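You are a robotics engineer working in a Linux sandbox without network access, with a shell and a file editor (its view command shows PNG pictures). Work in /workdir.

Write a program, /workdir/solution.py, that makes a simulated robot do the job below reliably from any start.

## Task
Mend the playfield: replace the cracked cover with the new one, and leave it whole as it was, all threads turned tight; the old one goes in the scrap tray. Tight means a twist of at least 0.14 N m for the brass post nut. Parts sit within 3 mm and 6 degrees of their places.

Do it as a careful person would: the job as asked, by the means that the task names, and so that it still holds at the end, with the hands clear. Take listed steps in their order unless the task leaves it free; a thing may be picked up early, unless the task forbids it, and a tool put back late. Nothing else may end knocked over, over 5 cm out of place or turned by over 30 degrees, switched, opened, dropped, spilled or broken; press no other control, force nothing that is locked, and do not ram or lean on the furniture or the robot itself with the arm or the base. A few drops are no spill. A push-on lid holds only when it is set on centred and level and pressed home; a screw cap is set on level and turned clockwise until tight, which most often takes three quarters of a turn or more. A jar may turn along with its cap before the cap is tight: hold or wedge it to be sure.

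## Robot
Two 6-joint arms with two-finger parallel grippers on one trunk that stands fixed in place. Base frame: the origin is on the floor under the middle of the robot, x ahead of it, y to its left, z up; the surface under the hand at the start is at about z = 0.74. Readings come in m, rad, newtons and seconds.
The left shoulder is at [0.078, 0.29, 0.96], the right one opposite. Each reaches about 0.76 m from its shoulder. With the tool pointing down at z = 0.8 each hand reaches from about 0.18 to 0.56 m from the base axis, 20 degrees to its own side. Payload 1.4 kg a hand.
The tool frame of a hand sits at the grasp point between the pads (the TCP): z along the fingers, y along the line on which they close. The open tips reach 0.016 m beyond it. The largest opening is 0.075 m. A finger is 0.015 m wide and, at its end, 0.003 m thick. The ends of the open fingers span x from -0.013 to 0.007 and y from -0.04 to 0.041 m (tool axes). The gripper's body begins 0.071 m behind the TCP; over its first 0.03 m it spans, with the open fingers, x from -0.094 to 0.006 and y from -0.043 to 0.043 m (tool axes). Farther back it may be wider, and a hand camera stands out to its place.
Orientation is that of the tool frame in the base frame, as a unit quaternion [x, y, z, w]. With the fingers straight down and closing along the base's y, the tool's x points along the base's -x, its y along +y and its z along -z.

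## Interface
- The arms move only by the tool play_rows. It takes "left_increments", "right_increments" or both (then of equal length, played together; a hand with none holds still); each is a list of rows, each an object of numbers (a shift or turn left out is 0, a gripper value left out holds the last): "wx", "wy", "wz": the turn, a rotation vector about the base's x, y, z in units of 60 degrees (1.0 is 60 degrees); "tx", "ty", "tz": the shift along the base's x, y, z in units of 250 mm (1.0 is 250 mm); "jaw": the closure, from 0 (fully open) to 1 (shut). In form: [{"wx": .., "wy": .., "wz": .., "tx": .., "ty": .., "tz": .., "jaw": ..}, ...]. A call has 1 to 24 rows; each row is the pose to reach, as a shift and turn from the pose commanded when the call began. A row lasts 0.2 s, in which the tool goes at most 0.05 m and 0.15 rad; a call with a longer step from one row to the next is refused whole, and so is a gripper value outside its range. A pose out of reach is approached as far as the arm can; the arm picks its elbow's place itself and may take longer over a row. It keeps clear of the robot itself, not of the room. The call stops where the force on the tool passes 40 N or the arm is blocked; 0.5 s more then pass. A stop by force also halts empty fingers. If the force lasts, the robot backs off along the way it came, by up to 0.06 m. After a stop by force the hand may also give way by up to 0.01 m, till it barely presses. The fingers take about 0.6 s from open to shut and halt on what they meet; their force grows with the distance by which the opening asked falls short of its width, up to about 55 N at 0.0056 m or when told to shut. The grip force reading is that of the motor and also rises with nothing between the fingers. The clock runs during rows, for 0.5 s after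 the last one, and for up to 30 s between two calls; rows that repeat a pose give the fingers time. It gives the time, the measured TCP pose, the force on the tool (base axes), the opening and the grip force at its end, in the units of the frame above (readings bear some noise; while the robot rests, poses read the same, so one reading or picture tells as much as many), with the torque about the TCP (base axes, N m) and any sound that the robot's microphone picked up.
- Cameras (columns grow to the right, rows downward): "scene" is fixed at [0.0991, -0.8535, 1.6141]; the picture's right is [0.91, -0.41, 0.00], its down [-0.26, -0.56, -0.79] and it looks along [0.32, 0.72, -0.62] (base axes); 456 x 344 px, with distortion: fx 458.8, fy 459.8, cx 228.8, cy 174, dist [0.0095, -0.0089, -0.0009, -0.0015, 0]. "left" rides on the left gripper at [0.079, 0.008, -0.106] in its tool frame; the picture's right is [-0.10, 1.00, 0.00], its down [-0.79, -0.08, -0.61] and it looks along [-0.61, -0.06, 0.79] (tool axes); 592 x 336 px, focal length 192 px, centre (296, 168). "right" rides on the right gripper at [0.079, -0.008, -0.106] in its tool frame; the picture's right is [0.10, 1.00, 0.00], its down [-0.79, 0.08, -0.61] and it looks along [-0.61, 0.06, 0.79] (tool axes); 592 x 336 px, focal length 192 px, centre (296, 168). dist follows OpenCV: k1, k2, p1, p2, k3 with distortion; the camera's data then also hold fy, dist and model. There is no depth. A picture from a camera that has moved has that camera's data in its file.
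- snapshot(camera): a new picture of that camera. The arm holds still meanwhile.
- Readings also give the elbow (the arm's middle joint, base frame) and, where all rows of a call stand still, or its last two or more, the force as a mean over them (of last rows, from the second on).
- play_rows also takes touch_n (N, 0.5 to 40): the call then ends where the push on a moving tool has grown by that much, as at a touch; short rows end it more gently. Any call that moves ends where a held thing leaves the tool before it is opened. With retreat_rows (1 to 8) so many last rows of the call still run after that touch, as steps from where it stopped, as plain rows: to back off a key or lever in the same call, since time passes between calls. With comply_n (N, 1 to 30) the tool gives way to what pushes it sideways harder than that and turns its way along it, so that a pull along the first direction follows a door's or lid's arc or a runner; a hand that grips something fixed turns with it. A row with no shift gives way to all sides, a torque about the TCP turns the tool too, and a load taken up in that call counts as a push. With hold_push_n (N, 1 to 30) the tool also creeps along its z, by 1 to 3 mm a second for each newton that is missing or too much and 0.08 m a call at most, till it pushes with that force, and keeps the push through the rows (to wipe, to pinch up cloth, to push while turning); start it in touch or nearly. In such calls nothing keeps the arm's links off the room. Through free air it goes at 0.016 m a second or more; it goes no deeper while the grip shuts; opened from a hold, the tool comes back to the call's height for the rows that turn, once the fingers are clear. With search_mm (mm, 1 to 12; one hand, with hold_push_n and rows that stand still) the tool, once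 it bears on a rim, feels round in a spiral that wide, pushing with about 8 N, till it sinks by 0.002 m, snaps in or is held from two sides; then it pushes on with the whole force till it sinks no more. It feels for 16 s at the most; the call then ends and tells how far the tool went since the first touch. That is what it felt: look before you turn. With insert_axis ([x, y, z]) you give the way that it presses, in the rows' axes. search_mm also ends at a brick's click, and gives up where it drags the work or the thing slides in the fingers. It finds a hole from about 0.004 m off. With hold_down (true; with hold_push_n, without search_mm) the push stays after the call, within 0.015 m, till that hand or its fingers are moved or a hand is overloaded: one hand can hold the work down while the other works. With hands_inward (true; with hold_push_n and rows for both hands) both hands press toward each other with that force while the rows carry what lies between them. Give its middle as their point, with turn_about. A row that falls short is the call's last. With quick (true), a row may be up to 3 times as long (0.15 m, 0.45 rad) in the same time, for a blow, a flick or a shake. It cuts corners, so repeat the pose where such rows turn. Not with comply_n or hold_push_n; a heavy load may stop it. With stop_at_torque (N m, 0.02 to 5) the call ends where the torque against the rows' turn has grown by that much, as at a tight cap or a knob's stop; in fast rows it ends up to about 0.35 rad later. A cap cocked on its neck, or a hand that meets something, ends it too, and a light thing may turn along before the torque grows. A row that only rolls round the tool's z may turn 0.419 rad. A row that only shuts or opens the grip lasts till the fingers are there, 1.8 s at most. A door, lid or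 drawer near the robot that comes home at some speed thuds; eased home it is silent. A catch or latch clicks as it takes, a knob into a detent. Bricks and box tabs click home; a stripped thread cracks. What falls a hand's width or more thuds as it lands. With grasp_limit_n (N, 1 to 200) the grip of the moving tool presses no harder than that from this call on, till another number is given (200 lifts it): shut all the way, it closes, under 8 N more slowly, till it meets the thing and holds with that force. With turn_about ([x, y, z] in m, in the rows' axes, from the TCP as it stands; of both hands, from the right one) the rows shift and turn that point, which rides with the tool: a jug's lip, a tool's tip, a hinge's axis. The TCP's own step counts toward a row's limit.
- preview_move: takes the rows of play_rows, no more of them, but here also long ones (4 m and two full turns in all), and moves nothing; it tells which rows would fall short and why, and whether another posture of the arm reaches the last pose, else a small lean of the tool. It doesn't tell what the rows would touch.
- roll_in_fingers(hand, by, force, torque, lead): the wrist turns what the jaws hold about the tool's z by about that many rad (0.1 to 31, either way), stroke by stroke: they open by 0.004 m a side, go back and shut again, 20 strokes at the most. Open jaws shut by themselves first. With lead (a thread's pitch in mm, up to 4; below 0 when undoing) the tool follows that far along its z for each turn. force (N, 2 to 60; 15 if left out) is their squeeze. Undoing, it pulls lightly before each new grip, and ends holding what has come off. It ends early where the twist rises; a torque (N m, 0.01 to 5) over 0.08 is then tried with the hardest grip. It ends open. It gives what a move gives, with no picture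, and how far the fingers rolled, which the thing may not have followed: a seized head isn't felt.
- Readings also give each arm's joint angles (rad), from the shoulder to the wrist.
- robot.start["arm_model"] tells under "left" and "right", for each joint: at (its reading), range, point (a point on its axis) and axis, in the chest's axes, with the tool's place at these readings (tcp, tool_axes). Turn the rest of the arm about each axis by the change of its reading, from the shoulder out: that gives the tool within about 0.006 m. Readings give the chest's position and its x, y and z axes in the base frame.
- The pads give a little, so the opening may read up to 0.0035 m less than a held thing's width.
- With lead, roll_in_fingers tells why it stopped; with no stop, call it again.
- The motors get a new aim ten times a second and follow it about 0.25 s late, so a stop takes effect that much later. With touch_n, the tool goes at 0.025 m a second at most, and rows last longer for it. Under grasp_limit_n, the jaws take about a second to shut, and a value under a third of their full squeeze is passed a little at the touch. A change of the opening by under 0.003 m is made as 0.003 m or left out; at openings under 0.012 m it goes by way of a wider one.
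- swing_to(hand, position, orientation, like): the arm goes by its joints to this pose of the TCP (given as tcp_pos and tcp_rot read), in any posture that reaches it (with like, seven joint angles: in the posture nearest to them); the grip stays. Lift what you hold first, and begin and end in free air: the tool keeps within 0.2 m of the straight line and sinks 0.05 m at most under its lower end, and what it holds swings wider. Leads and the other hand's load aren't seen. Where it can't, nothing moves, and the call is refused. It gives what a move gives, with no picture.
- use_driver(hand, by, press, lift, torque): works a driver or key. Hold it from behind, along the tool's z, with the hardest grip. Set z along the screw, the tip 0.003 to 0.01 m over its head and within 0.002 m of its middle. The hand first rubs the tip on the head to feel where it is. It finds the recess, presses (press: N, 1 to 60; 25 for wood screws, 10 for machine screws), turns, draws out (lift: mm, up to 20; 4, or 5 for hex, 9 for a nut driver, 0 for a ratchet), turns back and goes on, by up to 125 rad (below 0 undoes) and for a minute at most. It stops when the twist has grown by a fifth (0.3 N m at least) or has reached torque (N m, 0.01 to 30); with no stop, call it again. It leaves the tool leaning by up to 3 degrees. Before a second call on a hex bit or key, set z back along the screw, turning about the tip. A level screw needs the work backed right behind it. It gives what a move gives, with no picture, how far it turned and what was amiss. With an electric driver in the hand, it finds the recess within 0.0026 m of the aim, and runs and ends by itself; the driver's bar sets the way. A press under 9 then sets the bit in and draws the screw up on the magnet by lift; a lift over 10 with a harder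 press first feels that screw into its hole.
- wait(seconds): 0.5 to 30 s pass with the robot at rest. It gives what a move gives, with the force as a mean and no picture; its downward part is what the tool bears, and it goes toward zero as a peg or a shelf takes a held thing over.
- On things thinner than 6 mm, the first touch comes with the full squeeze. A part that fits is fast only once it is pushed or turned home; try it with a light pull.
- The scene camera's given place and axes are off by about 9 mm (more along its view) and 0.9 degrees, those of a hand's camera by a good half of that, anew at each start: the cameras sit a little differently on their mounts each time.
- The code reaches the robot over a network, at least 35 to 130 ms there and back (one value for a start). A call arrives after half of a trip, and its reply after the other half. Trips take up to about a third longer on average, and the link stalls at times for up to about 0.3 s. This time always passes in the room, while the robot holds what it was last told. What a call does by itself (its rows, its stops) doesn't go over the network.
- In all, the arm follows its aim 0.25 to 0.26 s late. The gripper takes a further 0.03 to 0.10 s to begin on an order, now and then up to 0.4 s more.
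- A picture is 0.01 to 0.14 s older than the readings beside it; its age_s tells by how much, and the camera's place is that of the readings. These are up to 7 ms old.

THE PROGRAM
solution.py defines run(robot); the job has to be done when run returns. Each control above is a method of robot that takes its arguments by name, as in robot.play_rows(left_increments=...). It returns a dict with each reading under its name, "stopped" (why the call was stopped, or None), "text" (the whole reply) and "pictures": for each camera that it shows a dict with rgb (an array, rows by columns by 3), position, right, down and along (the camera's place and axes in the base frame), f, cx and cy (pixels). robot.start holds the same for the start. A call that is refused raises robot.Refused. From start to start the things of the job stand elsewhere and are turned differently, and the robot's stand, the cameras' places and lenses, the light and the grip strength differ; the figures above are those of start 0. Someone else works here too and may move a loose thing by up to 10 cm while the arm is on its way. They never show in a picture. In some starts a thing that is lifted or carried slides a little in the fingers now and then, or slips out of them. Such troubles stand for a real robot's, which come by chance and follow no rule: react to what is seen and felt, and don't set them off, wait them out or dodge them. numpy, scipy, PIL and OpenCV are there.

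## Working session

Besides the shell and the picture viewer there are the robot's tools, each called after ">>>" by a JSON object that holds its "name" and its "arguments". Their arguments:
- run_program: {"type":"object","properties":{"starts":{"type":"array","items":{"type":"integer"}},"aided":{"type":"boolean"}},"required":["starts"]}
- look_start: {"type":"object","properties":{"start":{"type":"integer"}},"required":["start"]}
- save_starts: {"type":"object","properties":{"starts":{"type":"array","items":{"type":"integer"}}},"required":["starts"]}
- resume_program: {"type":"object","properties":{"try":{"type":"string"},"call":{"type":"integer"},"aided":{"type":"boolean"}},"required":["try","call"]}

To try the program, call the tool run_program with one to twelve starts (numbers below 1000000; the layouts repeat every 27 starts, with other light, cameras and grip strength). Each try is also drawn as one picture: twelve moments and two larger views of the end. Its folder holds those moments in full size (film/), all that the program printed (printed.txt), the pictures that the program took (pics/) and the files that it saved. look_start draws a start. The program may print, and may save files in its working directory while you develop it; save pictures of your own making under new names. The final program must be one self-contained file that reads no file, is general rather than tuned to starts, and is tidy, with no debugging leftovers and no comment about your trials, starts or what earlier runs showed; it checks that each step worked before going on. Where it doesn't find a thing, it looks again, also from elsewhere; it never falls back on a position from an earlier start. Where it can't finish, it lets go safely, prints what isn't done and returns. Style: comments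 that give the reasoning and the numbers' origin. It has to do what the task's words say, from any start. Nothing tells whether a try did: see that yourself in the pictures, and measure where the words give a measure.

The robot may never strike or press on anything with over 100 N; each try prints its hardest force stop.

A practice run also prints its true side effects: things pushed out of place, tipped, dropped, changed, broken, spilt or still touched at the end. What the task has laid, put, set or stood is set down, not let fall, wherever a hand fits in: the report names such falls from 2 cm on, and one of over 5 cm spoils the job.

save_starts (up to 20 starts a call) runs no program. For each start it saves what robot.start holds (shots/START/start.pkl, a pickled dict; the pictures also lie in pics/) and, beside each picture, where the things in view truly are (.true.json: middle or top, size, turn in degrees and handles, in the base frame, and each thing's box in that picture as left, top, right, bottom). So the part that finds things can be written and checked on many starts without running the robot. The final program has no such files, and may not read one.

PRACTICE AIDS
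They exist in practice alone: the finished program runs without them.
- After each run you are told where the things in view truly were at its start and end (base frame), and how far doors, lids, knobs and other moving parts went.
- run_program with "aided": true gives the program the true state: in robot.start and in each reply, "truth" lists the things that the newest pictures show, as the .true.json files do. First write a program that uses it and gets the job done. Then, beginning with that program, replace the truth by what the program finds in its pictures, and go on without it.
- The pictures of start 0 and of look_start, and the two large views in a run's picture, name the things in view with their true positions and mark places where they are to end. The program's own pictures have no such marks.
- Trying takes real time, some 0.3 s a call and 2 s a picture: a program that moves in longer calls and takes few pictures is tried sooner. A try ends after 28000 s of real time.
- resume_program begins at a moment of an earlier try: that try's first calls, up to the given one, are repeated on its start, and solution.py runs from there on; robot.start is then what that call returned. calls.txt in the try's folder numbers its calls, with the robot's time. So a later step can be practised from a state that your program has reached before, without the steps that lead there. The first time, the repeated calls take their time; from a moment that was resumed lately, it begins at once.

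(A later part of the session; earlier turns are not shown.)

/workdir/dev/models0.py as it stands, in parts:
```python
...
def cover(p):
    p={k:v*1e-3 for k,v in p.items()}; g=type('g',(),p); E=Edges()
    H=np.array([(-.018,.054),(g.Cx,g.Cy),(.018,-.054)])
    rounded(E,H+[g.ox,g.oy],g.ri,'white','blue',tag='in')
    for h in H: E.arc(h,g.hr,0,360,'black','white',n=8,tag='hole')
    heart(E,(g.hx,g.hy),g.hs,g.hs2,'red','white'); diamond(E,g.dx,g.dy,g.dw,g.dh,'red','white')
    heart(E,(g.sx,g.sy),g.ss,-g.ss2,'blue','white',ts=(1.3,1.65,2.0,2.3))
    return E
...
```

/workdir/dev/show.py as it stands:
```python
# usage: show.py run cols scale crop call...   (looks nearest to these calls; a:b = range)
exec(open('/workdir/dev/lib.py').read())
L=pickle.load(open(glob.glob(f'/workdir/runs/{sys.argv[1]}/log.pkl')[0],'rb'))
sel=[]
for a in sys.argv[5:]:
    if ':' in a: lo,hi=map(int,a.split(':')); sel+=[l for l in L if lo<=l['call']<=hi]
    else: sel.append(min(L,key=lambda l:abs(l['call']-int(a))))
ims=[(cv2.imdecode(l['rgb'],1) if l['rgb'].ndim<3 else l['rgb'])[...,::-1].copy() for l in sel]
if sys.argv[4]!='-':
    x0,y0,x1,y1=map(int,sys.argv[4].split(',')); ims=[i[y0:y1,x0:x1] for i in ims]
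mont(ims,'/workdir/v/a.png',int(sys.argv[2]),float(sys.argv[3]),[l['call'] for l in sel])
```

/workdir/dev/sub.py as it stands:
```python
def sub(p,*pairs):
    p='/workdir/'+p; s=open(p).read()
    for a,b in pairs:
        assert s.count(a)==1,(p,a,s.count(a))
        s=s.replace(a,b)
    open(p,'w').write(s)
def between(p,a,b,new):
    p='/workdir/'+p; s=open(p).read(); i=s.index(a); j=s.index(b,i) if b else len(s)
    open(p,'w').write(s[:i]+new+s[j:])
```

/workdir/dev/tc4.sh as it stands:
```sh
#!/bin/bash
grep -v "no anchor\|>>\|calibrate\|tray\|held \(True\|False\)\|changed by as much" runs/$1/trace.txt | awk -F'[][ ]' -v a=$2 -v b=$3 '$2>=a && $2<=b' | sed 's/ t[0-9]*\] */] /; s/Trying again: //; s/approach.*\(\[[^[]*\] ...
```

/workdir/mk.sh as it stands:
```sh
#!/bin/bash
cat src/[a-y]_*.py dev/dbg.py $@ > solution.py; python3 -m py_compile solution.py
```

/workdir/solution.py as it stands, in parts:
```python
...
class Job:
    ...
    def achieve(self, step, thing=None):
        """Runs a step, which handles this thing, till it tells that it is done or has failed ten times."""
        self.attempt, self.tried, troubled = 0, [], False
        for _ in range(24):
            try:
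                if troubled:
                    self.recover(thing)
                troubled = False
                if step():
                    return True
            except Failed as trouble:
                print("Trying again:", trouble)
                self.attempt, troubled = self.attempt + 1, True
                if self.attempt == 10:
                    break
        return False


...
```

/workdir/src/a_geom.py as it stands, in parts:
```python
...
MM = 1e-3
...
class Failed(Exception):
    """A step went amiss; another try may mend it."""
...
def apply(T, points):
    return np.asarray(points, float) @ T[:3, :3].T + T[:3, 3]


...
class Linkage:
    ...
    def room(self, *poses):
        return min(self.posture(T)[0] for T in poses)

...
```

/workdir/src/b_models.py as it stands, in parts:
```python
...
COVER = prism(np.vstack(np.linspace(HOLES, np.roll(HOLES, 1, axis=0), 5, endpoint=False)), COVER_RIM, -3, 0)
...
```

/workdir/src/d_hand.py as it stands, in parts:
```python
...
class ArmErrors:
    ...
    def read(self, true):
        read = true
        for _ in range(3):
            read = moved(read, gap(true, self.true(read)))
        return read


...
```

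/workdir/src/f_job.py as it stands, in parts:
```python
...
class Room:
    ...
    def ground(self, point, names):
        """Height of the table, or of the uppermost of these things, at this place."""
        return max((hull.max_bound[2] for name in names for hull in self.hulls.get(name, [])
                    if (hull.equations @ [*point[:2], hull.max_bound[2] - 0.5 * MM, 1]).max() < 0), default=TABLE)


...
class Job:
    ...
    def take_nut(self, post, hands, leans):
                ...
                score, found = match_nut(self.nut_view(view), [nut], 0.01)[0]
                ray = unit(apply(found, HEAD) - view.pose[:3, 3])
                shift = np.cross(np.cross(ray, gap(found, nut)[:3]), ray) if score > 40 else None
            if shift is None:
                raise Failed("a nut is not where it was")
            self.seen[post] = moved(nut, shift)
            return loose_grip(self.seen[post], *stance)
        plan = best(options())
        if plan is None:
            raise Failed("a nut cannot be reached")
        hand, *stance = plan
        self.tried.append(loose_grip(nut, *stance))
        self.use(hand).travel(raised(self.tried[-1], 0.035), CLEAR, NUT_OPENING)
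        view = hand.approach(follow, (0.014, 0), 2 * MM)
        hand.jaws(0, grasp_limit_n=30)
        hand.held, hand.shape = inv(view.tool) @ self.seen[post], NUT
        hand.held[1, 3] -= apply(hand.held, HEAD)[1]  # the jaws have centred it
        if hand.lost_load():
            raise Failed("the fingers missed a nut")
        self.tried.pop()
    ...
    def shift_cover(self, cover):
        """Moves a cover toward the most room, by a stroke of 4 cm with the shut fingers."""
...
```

>>> {"name": "resume_program", "arguments": {"try": "039_start405", "call": 246, "aided": true}}

```text
start 405: the program ran to its end; ended at 942 s after 86 calls; force stops 0; side effects: none; picture: runs/040_start405/film.png
truly, at the start (base frame, m): new cover middle [0.388, 0.198, 0.755], turned -79.0 degrees; brass post nut middle [0.543, 0.084, 0.803], turned -78.0 degrees; brass post nut middle [0.445, 0.027, 0.803], turned -78.0 degrees; cracked cover middle [0.494, 0.056, 0.794], turned -78.0 degrees; scrap top [0.535, -0.176, 0.744], turned -78.0 degrees; cover rest middle [0.38, 0.202, 0.747], turned -79.0 degrees; scrap tray middle [0.535, -0.176, 0.752], turned -78.0 degrees; long shooter spring middle [0.573, -0.434, 0.784], turned -78.0 degrees
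truly, at the end (base frame, m): new cover middle [0.388, 0.198, 0.755], turned -79.0 degrees; brass post nut middle [0.519, 0.124, 0.772], turned -77.0 degrees; brass post nut middle [0.416, 0.077, 0.772], turned -146.0 degrees; cracked cover middle [0.541, -0.18, 0.745], turned -77.0 degrees; scrap top [0.535, -0.176, 0.744], turned -78.0 degrees; scrap tray middle [0.535, -0.176, 0.752], turned -78.0 degrees; long shooter spring middle [0.573, -0.434, 0.784], turned -78.0 degrees; short barrel spring middle [0.583, -0.482, 0.759], turned -78.0 degrees; spring peg block middle [0.583, -0.482, 0.75], turned -78.0 degrees; brass shooter collar middle [0.593, -0.531, 0.755], turned -78.0 degrees; playfield leaflet middle [0.734, 0.069, 0.873], turned -78.0 degrees; cover rest middle [0.38, 0.202, 0.747], turned -79.0 degrees
[332] 039_start405/ 246 0.0002 OK 4
```

>>> {"name": "resume_program", "arguments": {"try": "039_start418", "call": 274, "aided": true}}

```text
start 418: the program ran to its end; ended at 1121 s after 92 calls; force stops 0; side effects: none; picture: runs/041_start418/film.png
truly, at the start (base frame, m): new cover middle [0.489, 0.161, 0.755], turned -62.0 degrees; brass post nut middle [0.543, 0.013, 0.803], turned -78.0 degrees; brass post nut middle [0.445, -0.044, 0.803], turned -78.0 degrees; cracked cover middle [0.494, -0.015, 0.794], turned -78.0 degrees; scrap top [0.535, -0.247, 0.744], turned -78.0 degrees; cover rest middle [0.48, 0.163, 0.747], turned -62.0 degrees; scrap tray middle [0.535, -0.247, 0.752], turned -78.0 degrees
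truly, at the end (base frame, m): new cover middle [0.489, 0.161, 0.755], turned -62.0 degrees; brass post nut middle [0.524, 0.05, 0.772], turned -15.0 degrees; brass post nut middle [0.418, 0.006, 0.772], turned -83.0 degrees; cracked cover middle [0.534, -0.239, 0.745], turned 101.0 degrees; scrap top [0.535, -0.247, 0.744], turned -78.0 degrees; scrap tray middle [0.535, -0.247, 0.752], turned -78.0 degrees; long shooter spring middle [0.573, -0.504, 0.784], turned -78.0 degrees; playfield leaflet middle [0.734, -0.002, 0.873], turned -78.0 degrees; short barrel spring middle [0.583, -0.553, 0.759], turned -78.0 degrees; spring peg block middle [0.583, -0.553, 0.75], turned -78.0 degrees; cover rest middle [0.48, 0.163, 0.747], turned -62.0 degrees
[366] 039_start418/ 274 0.0003 OK 3
```

```bash
cd /workdir; dev/tc4.sh 040_start405 0 999 100; dev/tc4.sh 041_start418 0 999 100
```

```text
[256] ap [-3.4 -8.1 -4.6];[256] ** noplace;[270] ap [-0.7 0.7 -0.8];[270] DRAG [ 2. 18. 16.] [-3. 40.] right tip [ 2. -59. 23.] t25;[272] ** nofit;[286] ap [-3.3 -1.8 -5.4];[286] DRAG [-3. 32. 3.] [26. 30.] right tip [-12. 25. 10.] t0;[288] ** nofit;[302] ap [ 0.7 0.3 -3.6];[302] DRAG [11. 60. 4.] [40. 3.] right tip [-29. 48. 8.] t0;[304] ** nofit;[318] ap [ 0.2 -0.3 -3.8];[321] take_cover right lean 30 held [ 1. -9.1 17. ] w 0.043;[326] lower [205. 2. -15.] tilt 0;[332] ** 039_start405/ 246 0.0002 OK 4;
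[306] ap [-0.1 0.1 -3.1];[306] DRAG [11. 12. 21.] [-2. 40.] right tip [ 10. -53. 24.] t38;[308] ** nofit;[322] ap [-0.1 -0.8 -3.9];[322] DRAG [-18. 20. 3.] [ 8. 39.] right tip [-8. 15. 9.] t180;[324] ** nofit;[338] ap [-0.3 -0.3 -4.5];[338] DRAG [-15. 55. 2.] [38. 13.] right tip [-2. 51. 9.] t180;[340] ** nofit;[352] ap [-0.4 0.6 -1.3];[355] take_cover right lean 24 held [-1. 9.1 16. ] w 0.043;[360] lower [193. -1. -15.] tilt 180;[366] ** 039_start418/ 274 0.0003 OK 3;
```

```bash
cd /workdir; ./mk.sh dev/e20.py
```

```text
(no output)
```

>>> {"name": "run_program", "arguments": {"starts": [403,404,405,408,411,415,418,429], "aided": true}}

```text
start 403: the program ran to its end; ended at 794 s after 264 calls; force stops 0; side effects: sl cracked is still touched; picture: runs/042_start403/film.png
truly, at the start (base frame, m): new cover middle [0.377, 0.345, 0.755], turned -91.0 degrees; brass post nut middle [0.508, 0.19, 0.803], turned -78.0 degrees; brass post nut middle [0.409, 0.133, 0.803], turned -78.0 degrees; cracked cover middle [0.459, 0.162, 0.794], turned -78.0 degrees; scrap top [0.5, -0.07, 0.744], turned -78.0 degrees; cover rest middle [0.37, 0.351, 0.747], turned -91.0 degrees; scrap tray middle [0.5, -0.07, 0.752], turned -78.0 degrees
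truly, at the end (base frame, m): new cover middle [0.377, 0.345, 0.755], turned -91.0 degrees; brass post nut middle [0.484, 0.23, 0.772], turned -36.0 degrees; brass post nut middle [0.382, 0.184, 0.772], turned -139.0 degrees; cracked cover middle [0.324, 0.07, 0.754], turned -18.0 degrees; scrap top [0.5, -0.07, 0.744], turned -78.0 degrees; scrap tray middle [0.5, -0.07, 0.752], turned -78.0 degrees; cover rest middle [0.37, 0.351, 0.747], turned -91.0 degrees; playfield leaflet middle [0.698, 0.175, 0.873], turned -78.0 degrees
[264] [28,0,19] t14:0 w39| [49,5,15] t15:0 w44| [16,4,17] t30:0 w38| real [6,-8,16] t23:1 w49| [3,12,15] t12:1 w43|

start 404: the program ran to its end; ended at 729 s after 256 calls; force stops 0; side effects: sl cracked is still touched; picture: runs/042_start404/film.png
truly, at the start (base frame, m): new cover middle [0.387, 0.243, 0.755], turned -70.0 degrees; brass post nut middle [0.508, 0.119, 0.803], turned -78.0 degrees; brass post nut middle [0.409, 0.062, 0.803], turned -78.0 degrees; cracked cover middle [0.459, 0.091, 0.794], turned -78.0 degrees; scrap top [0.5, -0.14, 0.744], turned -78.0 degrees; cover rest middle [0.378, 0.246, 0.747], turned -70.0 degrees; scrap tray middle [0.5, -0.14, 0.752], turned -78.0 degrees; playfield leaflet middle [0.698, 0.104, 0.873], turned -78.0 degrees
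truly, at the end (base frame, m): new cover middle [0.387, 0.243, 0.755], turned -70.0 degrees; brass post nut middle [0.486, 0.159, 0.772], turned -129.0 degrees; brass post nut middle [0.381, 0.113, 0.772], turned -140.0 degrees; cracked cover middle [0.47, 0.022, 0.795], turned -75.0 degrees; scrap top [0.5, -0.14, 0.744], turned -78.0 degrees; scrap tray middle [0.5, -0.14, 0.752], turned -78.0 degrees; playfield leaflet middle [0.698, 0.104, 0.873], turned -78.0 degrees; cover rest middle [0.378, 0.246, 0.747], turned -70.0 degrees; long shooter spring middle [0.538, -0.398, 0.784], turned -78.0 degrees
[256] [15,3,19] t15:1 w38| [41,10,15] t18:0 w44| [14,3,19] t14:1 w32| [14,2,19] t14:2 w32| [37,4,17] t18:0 w44|

start 405: the program ran to its end; ended at 848 s after 298 calls; force stops 0; side effects: sl cracked is still touched; picture: runs/042_start405/film.png
truly, at the start (base frame, m): new cover middle [0.388, 0.198, 0.755], turned -79.0 degrees; brass post nut middle [0.543, 0.084, 0.803], turned -78.0 degrees; brass post nut middle [0.445, 0.027, 0.803], turned -78.0 degrees; cracked cover middle [0.494, 0.056, 0.794], turned -78.0 degrees; scrap top [0.535, -0.176, 0.744], turned -78.0 degrees; cover rest middle [0.38, 0.202, 0.747], turned -79.0 degrees; scrap tray middle [0.535, -0.176, 0.752], turned -78.0 degrees; long shooter spring middle [0.573, -0.434, 0.784], turned -78.0 degrees
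truly, at the end (base frame, m): new cover middle [0.388, 0.198, 0.755], turned -79.0 degrees; brass post nut middle [0.52, 0.122, 0.772], turned -77.0 degrees; brass post nut middle [0.418, 0.077, 0.772], turned -146.0 degrees; cracked cover middle [0.511, -0.026, 0.794], turned -78.0 degrees; scrap top [0.535, -0.176, 0.744], turned -78.0 degrees; scrap tray middle [0.535, -0.176, 0.752], turned -78.0 degrees; playfield leaflet middle [0.734, 0.069, 0.873], turned -78.0 degrees; cover rest middle [0.38, 0.202, 0.747], turned -79.0 degrees; long shooter spring middle [0.573, -0.434, 0.784], turned -78.0 degrees
[298] [42,9,15] t15:0 w49| [15,0,19] t15:1 w38| [36,5,17] t17:0 w44| [12,0,19] t14:5 w42| [47,6,16] t16:0 w45|

start 408: the program ran to its end; ended at 771 s after 257 calls; force stops 0; side effects: sl cracked is still touched; picture: runs/042_start408/film.png
truly, at the start (base frame, m): new cover middle [0.491, 0.381, 0.755], turned -66.0 degrees; brass post nut middle [0.543, 0.226, 0.803], turned -78.0 degrees; brass post nut middle [0.445, 0.169, 0.803], turned -78.0 degrees; cracked cover middle [0.494, 0.197, 0.794], turned -78.0 degrees; scrap top [0.535, -0.034, 0.744], turned -78.0 degrees; cover rest middle [0.482, 0.384, 0.747], turned -66.0 degrees; scrap tray middle [0.535, -0.034, 0.752], turned -78.0 degrees
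truly, at the end (base frame, m): new cover middle [0.491, 0.381, 0.755], turned -66.0 degrees; brass post nut middle [0.52, 0.264, 0.772], turned -142.0 degrees; brass post nut middle [0.418, 0.219, 0.772], turned -139.0 degrees; cracked cover middle [0.524, 0.157, 0.773], turned 95.0 degrees; scrap top [0.535, -0.034, 0.744], turned -78.0 degrees; scrap tray middle [0.535, -0.034, 0.752], turned -78.0 degrees; playfield leaflet middle [0.734, 0.211, 0.873], turned -78.0 degrees; cover rest middle [0.482, 0.384, 0.747], turned -66.0 degrees; brass shooter collar middle [0.593, -0.39, 0.755], turned -78.0 degrees; short barrel spring middle [0.583, -0.341, 0.759], turned -78.0 degrees; long shooter spring middle [0.573, -0.292, 0.784], turned -78.0 degrees; spring peg block middle [0.583, -0.341, 0.75], turned -78.0 degrees; shooter housing middle [0.651, -0.674, 0.762], turned -78.0 degrees
[257] [36,8,16] t16:0 w44| [16,4,20] t15:0 w43| [17,-4,20] t16:1 w36| [13,6,18] t13:0 w43| [8,30,3] t180:0 w37|

start 411: the program ran to its end; ended at 924 s after 294 calls; force stops 0; side effects: sl cracked is still touched; picture: runs/042_start411/film.png
truly, at the start (base frame, m): new cover middle [0.381, 0.187, 0.755], turned -101.0 degrees; brass post nut middle [0.508, 0.049, 0.803], turned -78.0 degrees; brass post nut middle [0.409, -0.008, 0.803], turned -78.0 degrees; cracked cover middle [0.459, 0.02, 0.794], turned -78.0 degrees; scrap top [0.5, -0.211, 0.744], turned -78.0 degrees; cover rest middle [0.375, 0.195, 0.747], turned -101.0 degrees; scrap tray middle [0.5, -0.211, 0.752], turned -78.0 degrees; playfield leaflet middle [0.698, 0.034, 0.873], turned -78.0 degrees
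truly, at the end (base frame, m): new cover middle [0.381, 0.187, 0.755], turned -101.0 degrees; brass post nut middle [0.485, 0.087, 0.772], turned -116.0 degrees; brass post nut middle [0.383, 0.041, 0.772], turned -128.0 degrees; cracked cover middle [0.456, -0.035, 0.795], turned -84.0 degrees; scrap top [0.5, -0.211, 0.744], turned -78.0 degrees; scrap tray middle [0.5, -0.211, 0.752], turned -78.0 degrees; playfield leaflet middle [0.698, 0.034, 0.873], turned -78.0 degrees; cover rest middle [0.375, 0.195, 0.747], turned -101.0 degrees
[294] [18,12,17] t12:0 w43| [10,11,17] t12:2 w31| [43,7,14] t17:0 w44| [13,5,18] t13:3 w44| [17,-6,20] t16:0 w32|

start 415: the program ran to its end; ended at 1572 s after 490 calls; force stops 1, the hardest at 40 N; side effects: sl cracked is still touched; picture: runs/042_start415/film.png
truly, at the start (base frame, m): new cover middle [0.518, 0.351, 0.755], turned -56.0 degrees; brass post nut middle [0.579, 0.19, 0.803], turned -78.0 degrees; brass post nut middle [0.48, 0.133, 0.803], turned -78.0 degrees; cracked cover middle [0.529, 0.162, 0.794], turned -78.0 degrees; scrap top [0.571, -0.07, 0.744], turned -78.0 degrees; cover rest middle [0.509, 0.353, 0.747], turned -56.0 degrees; scrap tray middle [0.571, -0.07, 0.752], turned -78.0 degrees
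truly, at the end (base frame, m): new cover middle [0.518, 0.351, 0.755], turned -56.0 degrees; brass post nut middle [0.556, 0.229, 0.772], turned -74.0 degrees; brass post nut middle [0.455, 0.183, 0.772], turned -144.0 degrees; cracked cover middle [0.397, 0.154, 0.749], turned -29.0 degrees; scrap top [0.571, -0.07, 0.744], turned -78.0 degrees; cover rest middle [0.509, 0.353, 0.747], turned -56.0 degrees; scrap tray middle [0.571, -0.07, 0.752], turned -78.0 degrees; playfield leaflet middle [0.769, 0.175, 0.873], turned -78.0 degrees
[490] [14,5,19] t15:1 w43| real [-6,32,9] t30:3 w43| real [24,5,19] t13:0 w43| real [-72,-128,-21] t0:0 w43| real [-55,-125,-21] t0:0 w43|

start 418: the program ran to its end; ended at 766 s after 298 calls; force stops 0; side effects: sl cracked is still touched; picture: runs/042_start418/film.png
truly, at the start (base frame, m): new cover middle [0.489, 0.161, 0.755], turned -62.0 degrees; brass post nut middle [0.543, 0.013, 0.803], turned -78.0 degrees; brass post nut middle [0.445, -0.044, 0.803], turned -78.0 degrees; cracked cover middle [0.494, -0.015, 0.794], turned -78.0 degrees; scrap top [0.535, -0.247, 0.744], turned -78.0 degrees; cover rest middle [0.48, 0.163, 0.747], turned -62.0 degrees; scrap tray middle [0.535, -0.247, 0.752], turned -78.0 degrees
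truly, at the end (base frame, m): new cover middle [0.489, 0.161, 0.755], turned -62.0 degrees; brass post nut middle [0.525, 0.05, 0.772], turned -16.0 degrees; brass post nut middle [0.418, 0.006, 0.772], turned -56.0 degrees; cracked cover middle [0.531, -0.055, 0.771], turned -99.0 degrees; scrap top [0.535, -0.247, 0.744], turned -78.0 degrees; playfield leaflet middle [0.734, -0.002, 0.873], turned -78.0 degrees; scrap tray middle [0.535, -0.247, 0.752], turned -78.0 degrees; cover rest middle [0.48, 0.163, 0.747], turned -62.0 degrees
[298] [15,2,19] t17:1 w38| [14,4,19] t15:1 w38| [13,1,19] t14:1 w32| [37,7,16] t16:0 w44| [-7,11,9] t35:1 w31|

start 429: the program ran to its end; ended at 657 s after 263 calls; force stops 0; side effects: sl cracked is still touched; picture: runs/042_start429/film.png
truly, at the start (base frame, m): new cover middle [0.249, 0.313, 0.755], turned -70.0 degrees; brass post nut middle [0.472, 0.226, 0.803], turned -78.0 degrees; brass post nut middle [0.374, 0.169, 0.803], turned -78.0 degrees; cracked cover middle [0.423, 0.197, 0.794], turned -78.0 degrees; scrap top [0.465, -0.034, 0.744], turned -78.0 degrees; cover rest middle [0.24, 0.316, 0.747], turned -70.0 degrees; scrap tray middle [0.465, -0.034, 0.752], turned -78.0 degrees; long shooter spring middle [0.502, -0.292, 0.784], turned -78.0 degrees
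truly, at the end (base frame, m): new cover middle [0.249, 0.313, 0.755], turned -70.0 degrees; brass post nut middle [0.451, 0.264, 0.772], turned -141.0 degrees; brass post nut middle [0.349, 0.219, 0.772], turned -140.0 degrees; cracked cover middle [0.469, 0.112, 0.773], turned -90.0 degrees; scrap top [0.465, -0.034, 0.744], turned -78.0 degrees; scrap tray middle [0.465, -0.034, 0.752], turned -78.0 degrees; playfield leaflet middle [0.663, 0.211, 0.873], turned -78.0 degrees; cover rest middle [0.24, 0.316, 0.747], turned -70.0 degrees; brass shooter collar middle [0.522, -0.39, 0.755], turned -78.0 degrees; short barrel spring middle [0.512, -0.341, 0.759], turned -78.0 degrees; long shooter spring middle [0.502, -0.292, 0.784], turned -78.0 degrees; spring peg block middle [0.512, -0.341, 0.75], turned -78.0 degrees; shooter housing middle [0.581, -0.674, 0.762], turned -78.0 degrees
[263] [36,7,16] t17:0 w44| [12,7,17] t29:0 w32| real [10,28,3] t0:0 w31| real [1,30,3] t0:0 w32| real [59,36,3] t0:0 w43|
```

```bash
cd /workdir; cp -r src old/src_042; cp old/final_036.py solution.py; grep -h "\*\*\|!!\|DROP\|lower" runs/042_start415/trace.txt | sed 's/ t[0-9]*\] */] /; s/Trying again: //' | cut -c1-150 | tail -32; echo; grep -h "\*\*\|!!\|DROP" runs/042_start429/trace.txt | sed 's/ t[0-9]*\] */] /; s/Trying again: //' | cut -c1-110 | head -14
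```

```text
[122] !! play_rows ["ed in row 3 (right hand): the force on the tool changed by as much as was asked; the commanded pose now lies on the row's line, a
[129] DROP [11.  5. 59.]
[145] ** the fingers did not fit round a cover
[164] lower [ -20. -190.  -20.] tilt 0
[185] !! play_rows [' hand out of reach, approached as far as the arm can: row 2 (row 2: the arm is stretched; short by 0.005 m and 0.175 rad)']
[186] !! play_rows [' hand out of reach, approached as far as the arm can: row 8 (row 8: the arm is stretched; short by 0.003 m and 0.07 rad)']
[187] !! play_rows [' hand out of reach, approached as far as the arm can: row 7 (row 7: the arm is stretched; short by 0.003 m and 0.07 rad)']
[188] !! play_rows [' hand out of reach, approached as far as the arm can: row 6 (row 6: the arm is stretched; short by 0.003 m and 0.122 rad)']
[190] DROP [-21.  -1.  74.]
[210] ** the fingers did not fit round a cover
[222] ** the fingers did not fit round a cover
[238] ** the fingers did not fit round a cover
[257] lower [  60. -190.  -21.] tilt 0
[274] !! play_rows [' hand out of reach, approached as far as the arm can: row 24 (row 24: the arm is stretched; short by 0.002 m and 0.052 rad)']
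[275] !! play_rows ['ed in row 4 (right hand): the held thing left the tool; the commanded pose is now the measured one']
[293] DROP [23.  4. 58.]
[315] lower [ -20. -190.  -13.] tilt 0
[334] !! play_rows [' hand out of reach, approached as far as the arm can: row 1 (row 1: the arm is stretched; short by 0.004 m and 0.087 rad)']
[335] !! play_rows [' hand out of reach, approached as far as the arm can: row 5 (row 5: the arm is stretched; short by 0.003 m and 0.14 rad)']
[336] !! play_rows ['ed in row 1 (right hand): the held thing left the tool; the commanded pose is now the measured one']
[338] !! play_rows [' hand out of reach, approached as far as the arm can: row 3 (row 3: the arm is stretched; short by 0.012 m and 0.0 rad)', ' so fa
[354] ** the fingers did not fit round a cover
[370] lower [ -20. -190.  -16.] tilt 0
[383] ** the fingers missed a cover
[402] lower [-100. -140.  -21.] tilt 0
[418] DROP [ -73. -124.   13.]
[434] !! play_rows [' hand out of reach, approached as far as the arm can: row 19 (row 19: the arm is stretched; short by 0.003 m and 0.07 rad)', ' so
[435] !! play_rows [' hand out of reach, approached as far as the arm can: row 5 (row 5: the arm is stretched; short by 0.002 m and 0.07 rad)', ' so f
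[436] !! play_rows [' so far: 1, the hardest at 40 N', 'ed in row 3 (right hand): the held thing left the tool; the commanded pose is now the measured
[454] lower [-100. -140.  -13.] tilt 0
[473] DROP [ -55. -121.    9.]
[490] ** [14,5,19] t15:1 w43| real [-6,32,9] t30:3 w43| real [24,5,19] t13:0 w43| real [-72,-128,-21] t0:0 w43| real [-55,-125,-21] t0:0 w43|

[115] DROP [33.  5. 47.]
[132] DROP [12.  4. 59.]
[150] !! play_rows ['ed in row 3 (left hand): the held thing left the tool; the commanded pose is now the meas
[168] !! play_rows ['ed in row 5 (left hand): the held thing left the tool; the commanded pose is now the meas
[184] !! play_rows ['ed in row 5 (left hand): the held thing left the tool; the commanded pose is now the meas
[200] !! play_rows ['ed in row 4 (left hand): the held thing left the tool; the commanded pose is now the meas
[216] !! play_rows ['ed in row 5 (left hand): the held thing left the tool; the commanded pose is now the meas
[230] ** the fingers did not fit round a cover
[246] DROP [59. 35. 32.]
[263] ** [36,7,16] t17:0 w44| [12,7,17] t29:0 w32| real [10,28,3] t0:0 w31| real [1,30,3] t0:0 w32| real [59,3
```

```bash
cd /workdir; dev/tc4.sh 042_start429 130 262 100; python3 dev/show.py 042_start429 3 0.65 - 146 148 154 162 166 172
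```

```text
[130] take_cover left lean 12 held [-3.8 -9. 7.7] w 0.044;[132] DROP [12. 4. 59.];[146] ap [ 0.6 0. -3.5];[149] take_cover left lean 16 held [32.7 -7.6 7. ] w 0.032;[150] !! play_rows ['ed in row 3 (left hand): the held thing left the tool; the commanded pose is no;[164] ap [ 0.7 -0.7 -2.1];[167] take_cover left lean 15 held [32.7 -9.2 6.4] w 0.032;[168] !! play_rows ['ed in row 5 (left hand): the held thing left the tool; the commanded pose is no;[180] ap [-0.8 -1.3 -2.9];[183] take_cover left lean 15 held [33.9 -9. 5.7] w 0.031;[184] !! play_rows ['ed in row 5 (left hand): the held thing left the tool; the commanded pose is no;[196] ap [-1.2 -0.5 -2.6];[199] take_cover left lean 1 held [34.3 -8.7 13.1] w 0.032;[200] !! play_rows ['ed in row 4 (left hand): the held thing left the tool; the commanded pose is no;[212] ap [ 0.9 -1.9 -3.3];[215] take_cover left lean 10 held [33.4 -8.3 8.5] w 0.032;[216] !! play_rows ['ed in row 5 (left hand): the held thing left the tool; the commanded pose is no;[228] ap [-0.3 -0.3 -3.9];[228] DRAG [ 0. 37. 3.] [26. 30.] left tip [-9. 27. 8.] t0;[230] ** nofit;[242] ap [-0. 0.5 -2.8];[245] take_cover left lean 10 held [15.1 -9.1 11.7] w 0.038;[246] DROP [59. 35. 32.];[260] ap [-0.4 -1.2 -2.3];
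```

View /workdir/v/a.png

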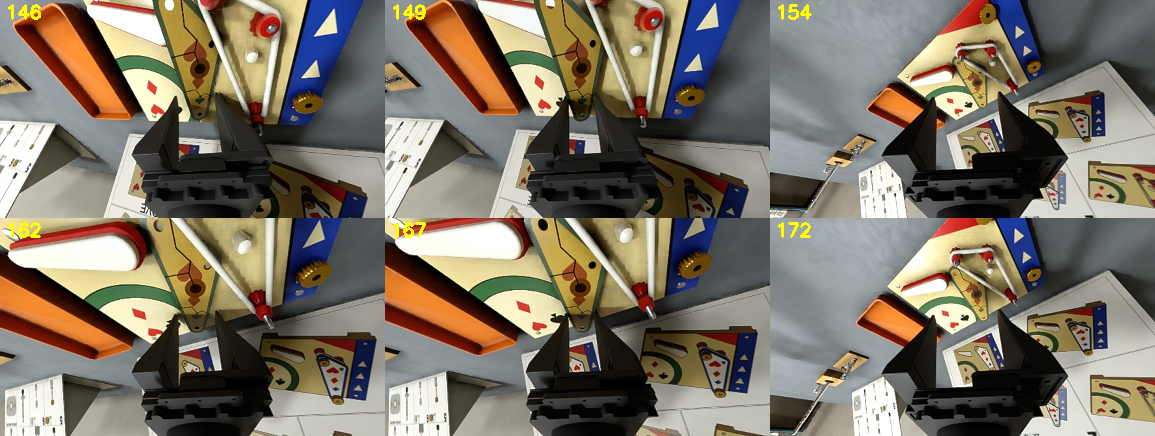

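```bash
cd /workdir; cat > /tmp/ed.py <<'EOF'
exec(open('/workdir/dev/sub.py').read())
sub('src/f_job.py',('''        if plan is None:
            self.shift_cover(cover)
            raise Failed("the fingers did not fit round a cover")
''','''        fallen = apply(cover, COVER)[:, 2].min() < self.room.ground(cover[:3, 3], ["slab"]) + 6 * MM
        if plan is None or (fallen and self.attempt % 4 == 3):  # where grips keep failing, it may be caught on something
            self.shift_cover(cover)
            raise Failed("a cover had to be moved first")
'''))
EOF
python3 /tmp/ed.py; awk 'length>120' src/*.py; ./mk.sh dev/e18.py; cat dev/e18.py | cut -c1-160 | head -30
```

```text
        if plan is None or (fallen and self.attempt % 4 == 3):  # where grips keep failing, it may be caught on something
# repeated injected drops of the new cover on its way from the rest to the seat
RNG=[None]; _move=Hand.move
class Done(Exception): pass
def drop(job):
    far=RNG[0].uniform(.045,.085)
    def move(self,*poses,**k):
        Hand.move=_move; poses=[p for p in poses if norm(gap(p,poses[0])[:2])<far]
        _move(self,*poses,step=.015,rest=0); note('DROP',infield(self.pose()@self.held))
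        self.play([self.aim]*2,self.opening()+.010); self.jaws(0); self.jaws(0)
    Hand.move=move
    job.carry(raised(job.seat,.02)@inv(job.hand.held))
def tcov(job): return [(infield(apply(job.W,t['centre'])).astype(int).tolist(),round(t['tilt'])) for t in job.robot.truth or [] if t['name']=='new cover']
def exp(robot):
    job=Job(robot); job.survey(); job.find_parts(); nom=job.seen['rest']; out=[]
    RNG[0]=np.random.default_rng(int(robot.start['left_tcp_pos'][0]*1e5))
    def take():
        if job.hand.held is None:
            try: job.find_new_cover(job.seen['new'][:3,3])
            except Failed: out.append('NF'); raise Done
            if job.seen['new'][2,2]<0: raise Done
            job.room.put('cover',job.seen['new'],[]); job.take_cover('new',NEW_COVER,[job.seat])
        return job.aim_cover('new',[job.seat]) is not None
    try:
        for k in range(5):
            if not job.achieve(take,'new'): out.append('FAIL'); break
            try: drop(job)
            except Failed: job.recover('new')
            job.hand.look(); out.append(tcov(job))
            if not job.achieve(take,'new'): out.append('FAIL'); break
            out.append(job.attempt); out.append('w%.0f'%(job.hand.opening()/MM)); out.append('r%.0f'%(norm(gap(job.seen['rest'],nom)[:2])/MM))
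```

>>> {"name": "run_program", "arguments": {"starts": [324,331,334,336], "aided": true}}

```text
start 324: the program ran to its end; ended at 923 s after 356 calls; force stops 0; side effects: none; picture: runs/043_start324/film.png
truly, at the start (base frame, m): new cover middle [0.388, 0.198, 0.755], turned -79.0 degrees; brass post nut middle [0.543, 0.084, 0.803], turned -78.0 degrees; brass post nut middle [0.445, 0.027, 0.803], turned -78.0 degrees; cracked cover middle [0.494, 0.056, 0.794], turned -78.0 degrees; scrap top [0.535, -0.176, 0.744], turned -78.0 degrees; cover rest middle [0.38, 0.202, 0.747], turned -79.0 degrees; scrap tray middle [0.535, -0.176, 0.752], turned -78.0 degrees
truly, at the end (base frame, m): new cover middle [0.385, 0.219, 0.755], turned -77.0 degrees; brass post nut middle [0.543, 0.084, 0.803], turned -78.0 degrees; brass post nut middle [0.445, 0.027, 0.803], turned -78.0 degrees; cracked cover middle [0.494, 0.056, 0.794], turned -78.0 degrees; cover rest middle [0.375, 0.225, 0.747], turned -76.0 degrees; long shooter spring middle [0.573, -0.434, 0.784], turned -78.0 degrees; playfield leaflet middle [0.734, 0.069, 0.873], turned -78.0 degrees; spring peg block middle [0.583, -0.482, 0.75], turned -78.0 degrees; shooter rod middle [0.621, -0.669, 0.841], turned -78.0 degrees; scrap tray middle [0.535, -0.176, 0.752], turned -78.0 degrees
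[356] [-211, -68, -7] [[-132,-45,-19],19,8,w43,r8,[-132,-46,-19],19,4,w49,r7,[-141,-37,-18],21,0,w31,r5,[-144,-38,-23],0,0,w31,r10,[-150,-42,-19],21,0,w32,r0]

start 331: the program ran to its end; ended at 613 s after 246 calls; force stops 0; side effects: none; picture: runs/043_start331/film.png
truly, at the start (base frame, m): new cover middle [0.328, 0.283, 0.755], turned -71.0 degrees; brass post nut middle [0.508, 0.19, 0.803], turned -78.0 degrees; brass post nut middle [0.409, 0.133, 0.803], turned -78.0 degrees; cracked cover middle [0.459, 0.162, 0.794], turned -78.0 degrees; scrap top [0.5, -0.07, 0.744], turned -78.0 degrees; cover rest middle [0.32, 0.287, 0.747], turned -71.0 degrees; scrap tray middle [0.5, -0.07, 0.752], turned -78.0 degrees
truly, at the end (base frame, m): new cover middle [0.317, 0.339, 0.755], turned -37.0 degrees; brass post nut middle [0.508, 0.19, 0.803], turned -78.0 degrees; brass post nut middle [0.409, 0.133, 0.803], turned -78.0 degrees; cracked cover middle [0.459, 0.162, 0.794], turned -78.0 degrees; scrap top [0.5, -0.07, 0.744], turned -78.0 degrees; cover rest middle [0.305, 0.337, 0.747], turned -37.0 degrees; long shooter spring middle [0.538, -0.327, 0.784], turned -78.0 degrees; brass shooter collar middle [0.558, -0.425, 0.755], turned -78.0 degrees; short barrel spring middle [0.548, -0.376, 0.759], turned -78.0 degrees; shooter rod middle [0.586, -0.563, 0.841], turned -78.0 degrees; spring peg block middle [0.548, -0.376, 0.75], turned -78.0 degrees; playfield leaflet middle [0.698, 0.175, 0.873], turned -78.0 degrees
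[246] [-238, -99, -7] [[-126,-58,-18],22,5,w37,r13,[-154,-78,-23],0,0,w38,r47,[-176,-61,-23],0,0,w37,r0,[-209,-76,-9],0,0,w44,r0,[-176,-66,-19],18,0,w44,r1]

start 334: the program ran to its end; ended at 414 s after 186 calls; force stops 0; side effects: none; picture: runs/043_start334/film.png
truly, at the start (base frame, m): new cover middle [0.518, 0.351, 0.755], turned -56.0 degrees; brass post nut middle [0.579, 0.19, 0.803], turned -78.0 degrees; brass post nut middle [0.48, 0.133, 0.803], turned -78.0 degrees; cracked cover middle [0.529, 0.162, 0.794], turned -78.0 degrees; scrap top [0.571, -0.07, 0.744], turned -78.0 degrees; cover rest middle [0.509, 0.353, 0.747], turned -56.0 degrees; scrap tray middle [0.571, -0.07, 0.752], turned -78.0 degrees
truly, at the end (base frame, m): new cover middle [0.516, 0.358, 0.755], turned -58.0 degrees; brass post nut middle [0.579, 0.19, 0.803], turned -78.0 degrees; brass post nut middle [0.48, 0.133, 0.803], turned -78.0 degrees; cracked cover middle [0.529, 0.162, 0.794], turned -78.0 degrees; scrap top [0.571, -0.07, 0.744], turned -78.0 degrees; cover rest middle [0.504, 0.36, 0.747], turned -58.0 degrees; playfield leaflet middle [0.769, 0.175, 0.873], turned -78.0 degrees; long shooter spring middle [0.608, -0.327, 0.784], turned -78.0 degrees; short barrel spring middle [0.618, -0.376, 0.759], turned -78.0 degrees; brass shooter collar middle [0.628, -0.425, 0.755], turned -78.0 degrees; spring peg block middle [0.618, -0.376, 0.75], turned -78.0 degrees; scrap tray middle [0.571, -0.07, 0.752], turned -78.0 degrees
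[186] [-230, 30, -7] [[-159,29,-18],23,0,w37,r2,[-161,31,-19],19,0,w43,r8,[-167,38,-18],21,0,w43,r2,[-163,35,-19],19,0,w43,r1,[-167,34,-18],21,0,w43,r0]

start 336: the program ran to its end; ended at 653 s after 274 calls; force stops 0; side effects: none; picture: runs/043_start336/film.png
truly, at the start (base frame, m): new cover middle [0.421, 0.263, 0.755], turned -75.0 degrees; brass post nut middle [0.508, 0.119, 0.803], turned -78.0 degrees; brass post nut middle [0.409, 0.062, 0.803], turned -78.0 degrees; cracked cover middle [0.459, 0.091, 0.794], turned -78.0 degrees; scrap top [0.5, -0.14, 0.744], turned -78.0 degrees; cover rest middle [0.412, 0.267, 0.747], turned -75.0 degrees; scrap tray middle [0.5, -0.14, 0.752], turned -78.0 degrees; playfield leaflet middle [0.698, 0.104, 0.873], turned -78.0 degrees
truly, at the end (base frame, m): new cover middle [0.424, 0.273, 0.755], turned -76.0 degrees; brass post nut middle [0.508, 0.119, 0.803], turned -78.0 degrees; brass post nut middle [0.409, 0.062, 0.803], turned -78.0 degrees; cracked cover middle [0.459, 0.091, 0.794], turned -78.0 degrees; scrap top [0.5, -0.14, 0.744], turned -78.0 degrees; cover rest middle [0.416, 0.278, 0.747], turned -77.0 degrees; playfield leaflet middle [0.698, 0.104, 0.873], turned -78.0 degrees; long shooter spring middle [0.538, -0.398, 0.784], turned -78.0 degrees; short barrel spring middle [0.548, -0.447, 0.759], turned -78.0 degrees; brass shooter collar middle [0.558, -0.496, 0.755], turned -78.0 degrees; spring peg block middle [0.548, -0.447, 0.75], turned -78.0 degrees; shooter rod middle [0.586, -0.633, 0.841], turned -78.0 degrees; scrap tray middle [0.5, -0.14, 0.752], turned -78.0 degrees
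[274] [-220, 9, -7] [[-131,-6,-23],0,1,w37,r1,[-136,-2,-23],0,0,w38,r1,[-135,0,-23],0,0,w37,r1,[-149,9,-19],18,1,w43,r4,[-153,9,-21],6,4,w32,r6]
```

```bash
cd /workdir; cp old/final_036.py solution.py; sed -i 's/  # where grips keep failing, it may be caught on something/  # it may be caught on something/' src/f_job.py; dev/tc4.sh 043_start331 17 165 105 | sed 's/\[[0-9]*\] ap [^;]*;//g; s/a cover had to be moved first/mv/g'; echo; dev/tc4.sh 043_start324 17 165 105 | sed 's/a cover had to be moved first/mv/g'
```

```text
[17] take_cover left lean 10 held [-3.5 -9.2 7.7] w 0.044;[18] DROP [-126. -58. 32.];[26] new left 252 [-126. -58. -19.] tilt 22 2 rest ('[-180. -96. -7.] tilt 0', 7);[32] DRAG [-126. -58. -19.] [ 13. -38.] left tip [-159. 12. -17.] t22;[34] ** mv;[39] new left 406 [-119. -68. -18.] tilt 19 -9 rest ('[-178. -97. -7.] tilt 0', 6);[45] DRAG [-119. -68. -18.] [ 3. -40.] left tip [-132. 9. -18.] t19;[47] ** mv;[52] new left 292 [-115. -94. -21.] tilt 5 -6 rest ('[-183. -100. -7.] tilt 0', 4);[60] !! play_rows ['ed in row 5 (left hand): the held thing left the tool; the commanded pose is now the ;[60] ** the left hand lost what it held;[65] new left 290 [-115. -96. -22.] tilt 1 -4 rest ('[-183. -100. -7.] tilt 0', 4);[71] DRAG [-115. -96. -22.] [ 3. -40.] left tip [-125. -19. -16.] t1;[73] ** mv;[78] new left 415 [-116. -116. -21.] tilt 0 -1 rest ('[-179. -100. -7.] tilt 0', 4);[88] DRAG [-116. -116. -21.] [ 13. -38.] left tip [-150. -49. -16.] t0;[90] ** mv;[95] new left 262 [-108. -129. -23.] tilt 0 -7 rest ('[-191. -103. -7.] tilt 0', 4);[104] take_cover left lean 10 held [15.7 -9.2 10.1] w 0.037;[111] new left 262 [-190. -105. -8.] tilt 1 3 rest ('[-191. -103. -7.] tilt 0', 4);[122] take_cover left lean 10 held [-3.5 -9.1 8.4] w 0.044;[123] DROP [-153.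 -79. 23.];[131] new left 233 [-153. -77. -23.] tilt 0 3 rest ('[-237. -98. -7.] tilt 0', 42);[140] take_cover left lean 10 held [15.5 -9.1 11.1] w 0.038;[147] new left 122 [-237. -97. -9.] tilt 1 42 rest ('[-237. -98. -7.] tilt 0', 42);[156] take_cover left lean 19 held [-2.8 -9.2 9.8] w 0.044;[157] DROP [-178. -66. 26.];[165] new left 261 [-176. -61. -23.] tilt 0 34 rest ('[-237. -98. -7.] tilt 0', 42);

[17] take_cover left lean 15 held [-3.9 -8.9 9.6] w 0.044;[18] DROP [-155. -52. 24.];[26] new left 266 [-130. -44. -18.] tilt 18 -16 rest ('[-196. -69. -7.] tilt 0', -1);[32] ap [-1.1 -0.2 -0.5];[32] DRAG [-130. -44. -18.] [ 3. -40.] left tip [-144. 31. -17.] t18;[34] ** mv;[39] new left 373 [-127. -56. -21.] tilt 5 -18 rest ('[-194. -69. -7.] tilt 0', -1);[45] ap [-0.5 1.7 -1.8];[45] DRAG [-127. -56. -21.] [ 3. -40.] left tip [-141. 18. -18.] t5;[47] ** mv;[52] new left 285 [-124. -65. -21.] tilt 5 -22 rest ('[-198. -69. -7.] tilt 0', -1);[58] ap [-2.5 1. -1.2];[58] DRAG [-124. -65. -21.] [-3. 40.] left tip [-128. -145. -17.] t5;[60] ** mv;[65] new left 330 [-123. -50. -21.] tilt 4 -22 rest ('[-196. -69. -7.] tilt 0', -1);[73] ap [ 1. -0. -2.3];[73] DRAG [-123. -50. -21.] [-3. 40.] left tip [-128. -130. -17.] t4;[75] ** mv;[80] new left 361 [-122. -33. -21.] tilt 0 -24 rest ('[-195. -69. -7.] tilt 0', -1);[86] ap [-1.1 -2. -1.9];[86] DRAG [-122. -33. -21.] [ -8. -39.] left tip [-117. 45. -16.] t0;[88] ** mv;[93] new left 340 [-123. -60. -21.] tilt 1 -25 rest ('[-201. -69. -7.] tilt 0', -1);[99] ap [-1.3 -0.8 -1.6];[99] DRAG [-123. -60. -21.] [ -8. -39.] left tip [-119. 19. -16.] t1;[101] ** mv;[106] new left 330 [-123. -83. -23.] tilt 1 -25 rest ('[-197. -69. -7.] tilt 0', 0);[112] ap [-0.9 -1.3 -1.8];[112] DRAG [-123. -83. -23.] [ -8. -39.] left tip [-118. -5. -15.]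 t1;[114] ** mv;[119] new left 295 [-128. -110. -21.] tilt 1 -24 rest ('[-197. -70. -7.] tilt 0', 0);[129] ap [-3.3 -0.5 -1.8];[129] DRAG [-128. -110. -21.] [ -8. -39.] left tip [-122. -32. -15.] t1;[131] ** mv;[136] new left 202 [-134. -139. -22.] tilt 0 -28 rest ('[-203. -70. -7.] tilt 0', -1);[146] ap [ 0. -1.4 -2. ];[149] take_cover left lean 30 held [ 0.1 -8.9 16.8] w 0.043;[156] new left 196 [-200. -65. -9.] tilt 1 -1 rest ('[-203. -70. -7.] tilt 0', -1);[162] ap [ 0.2 -0.9 0.9];[165] take_cover left lean 9 held [-3.7 -9. 7.2] w 0.044;
```

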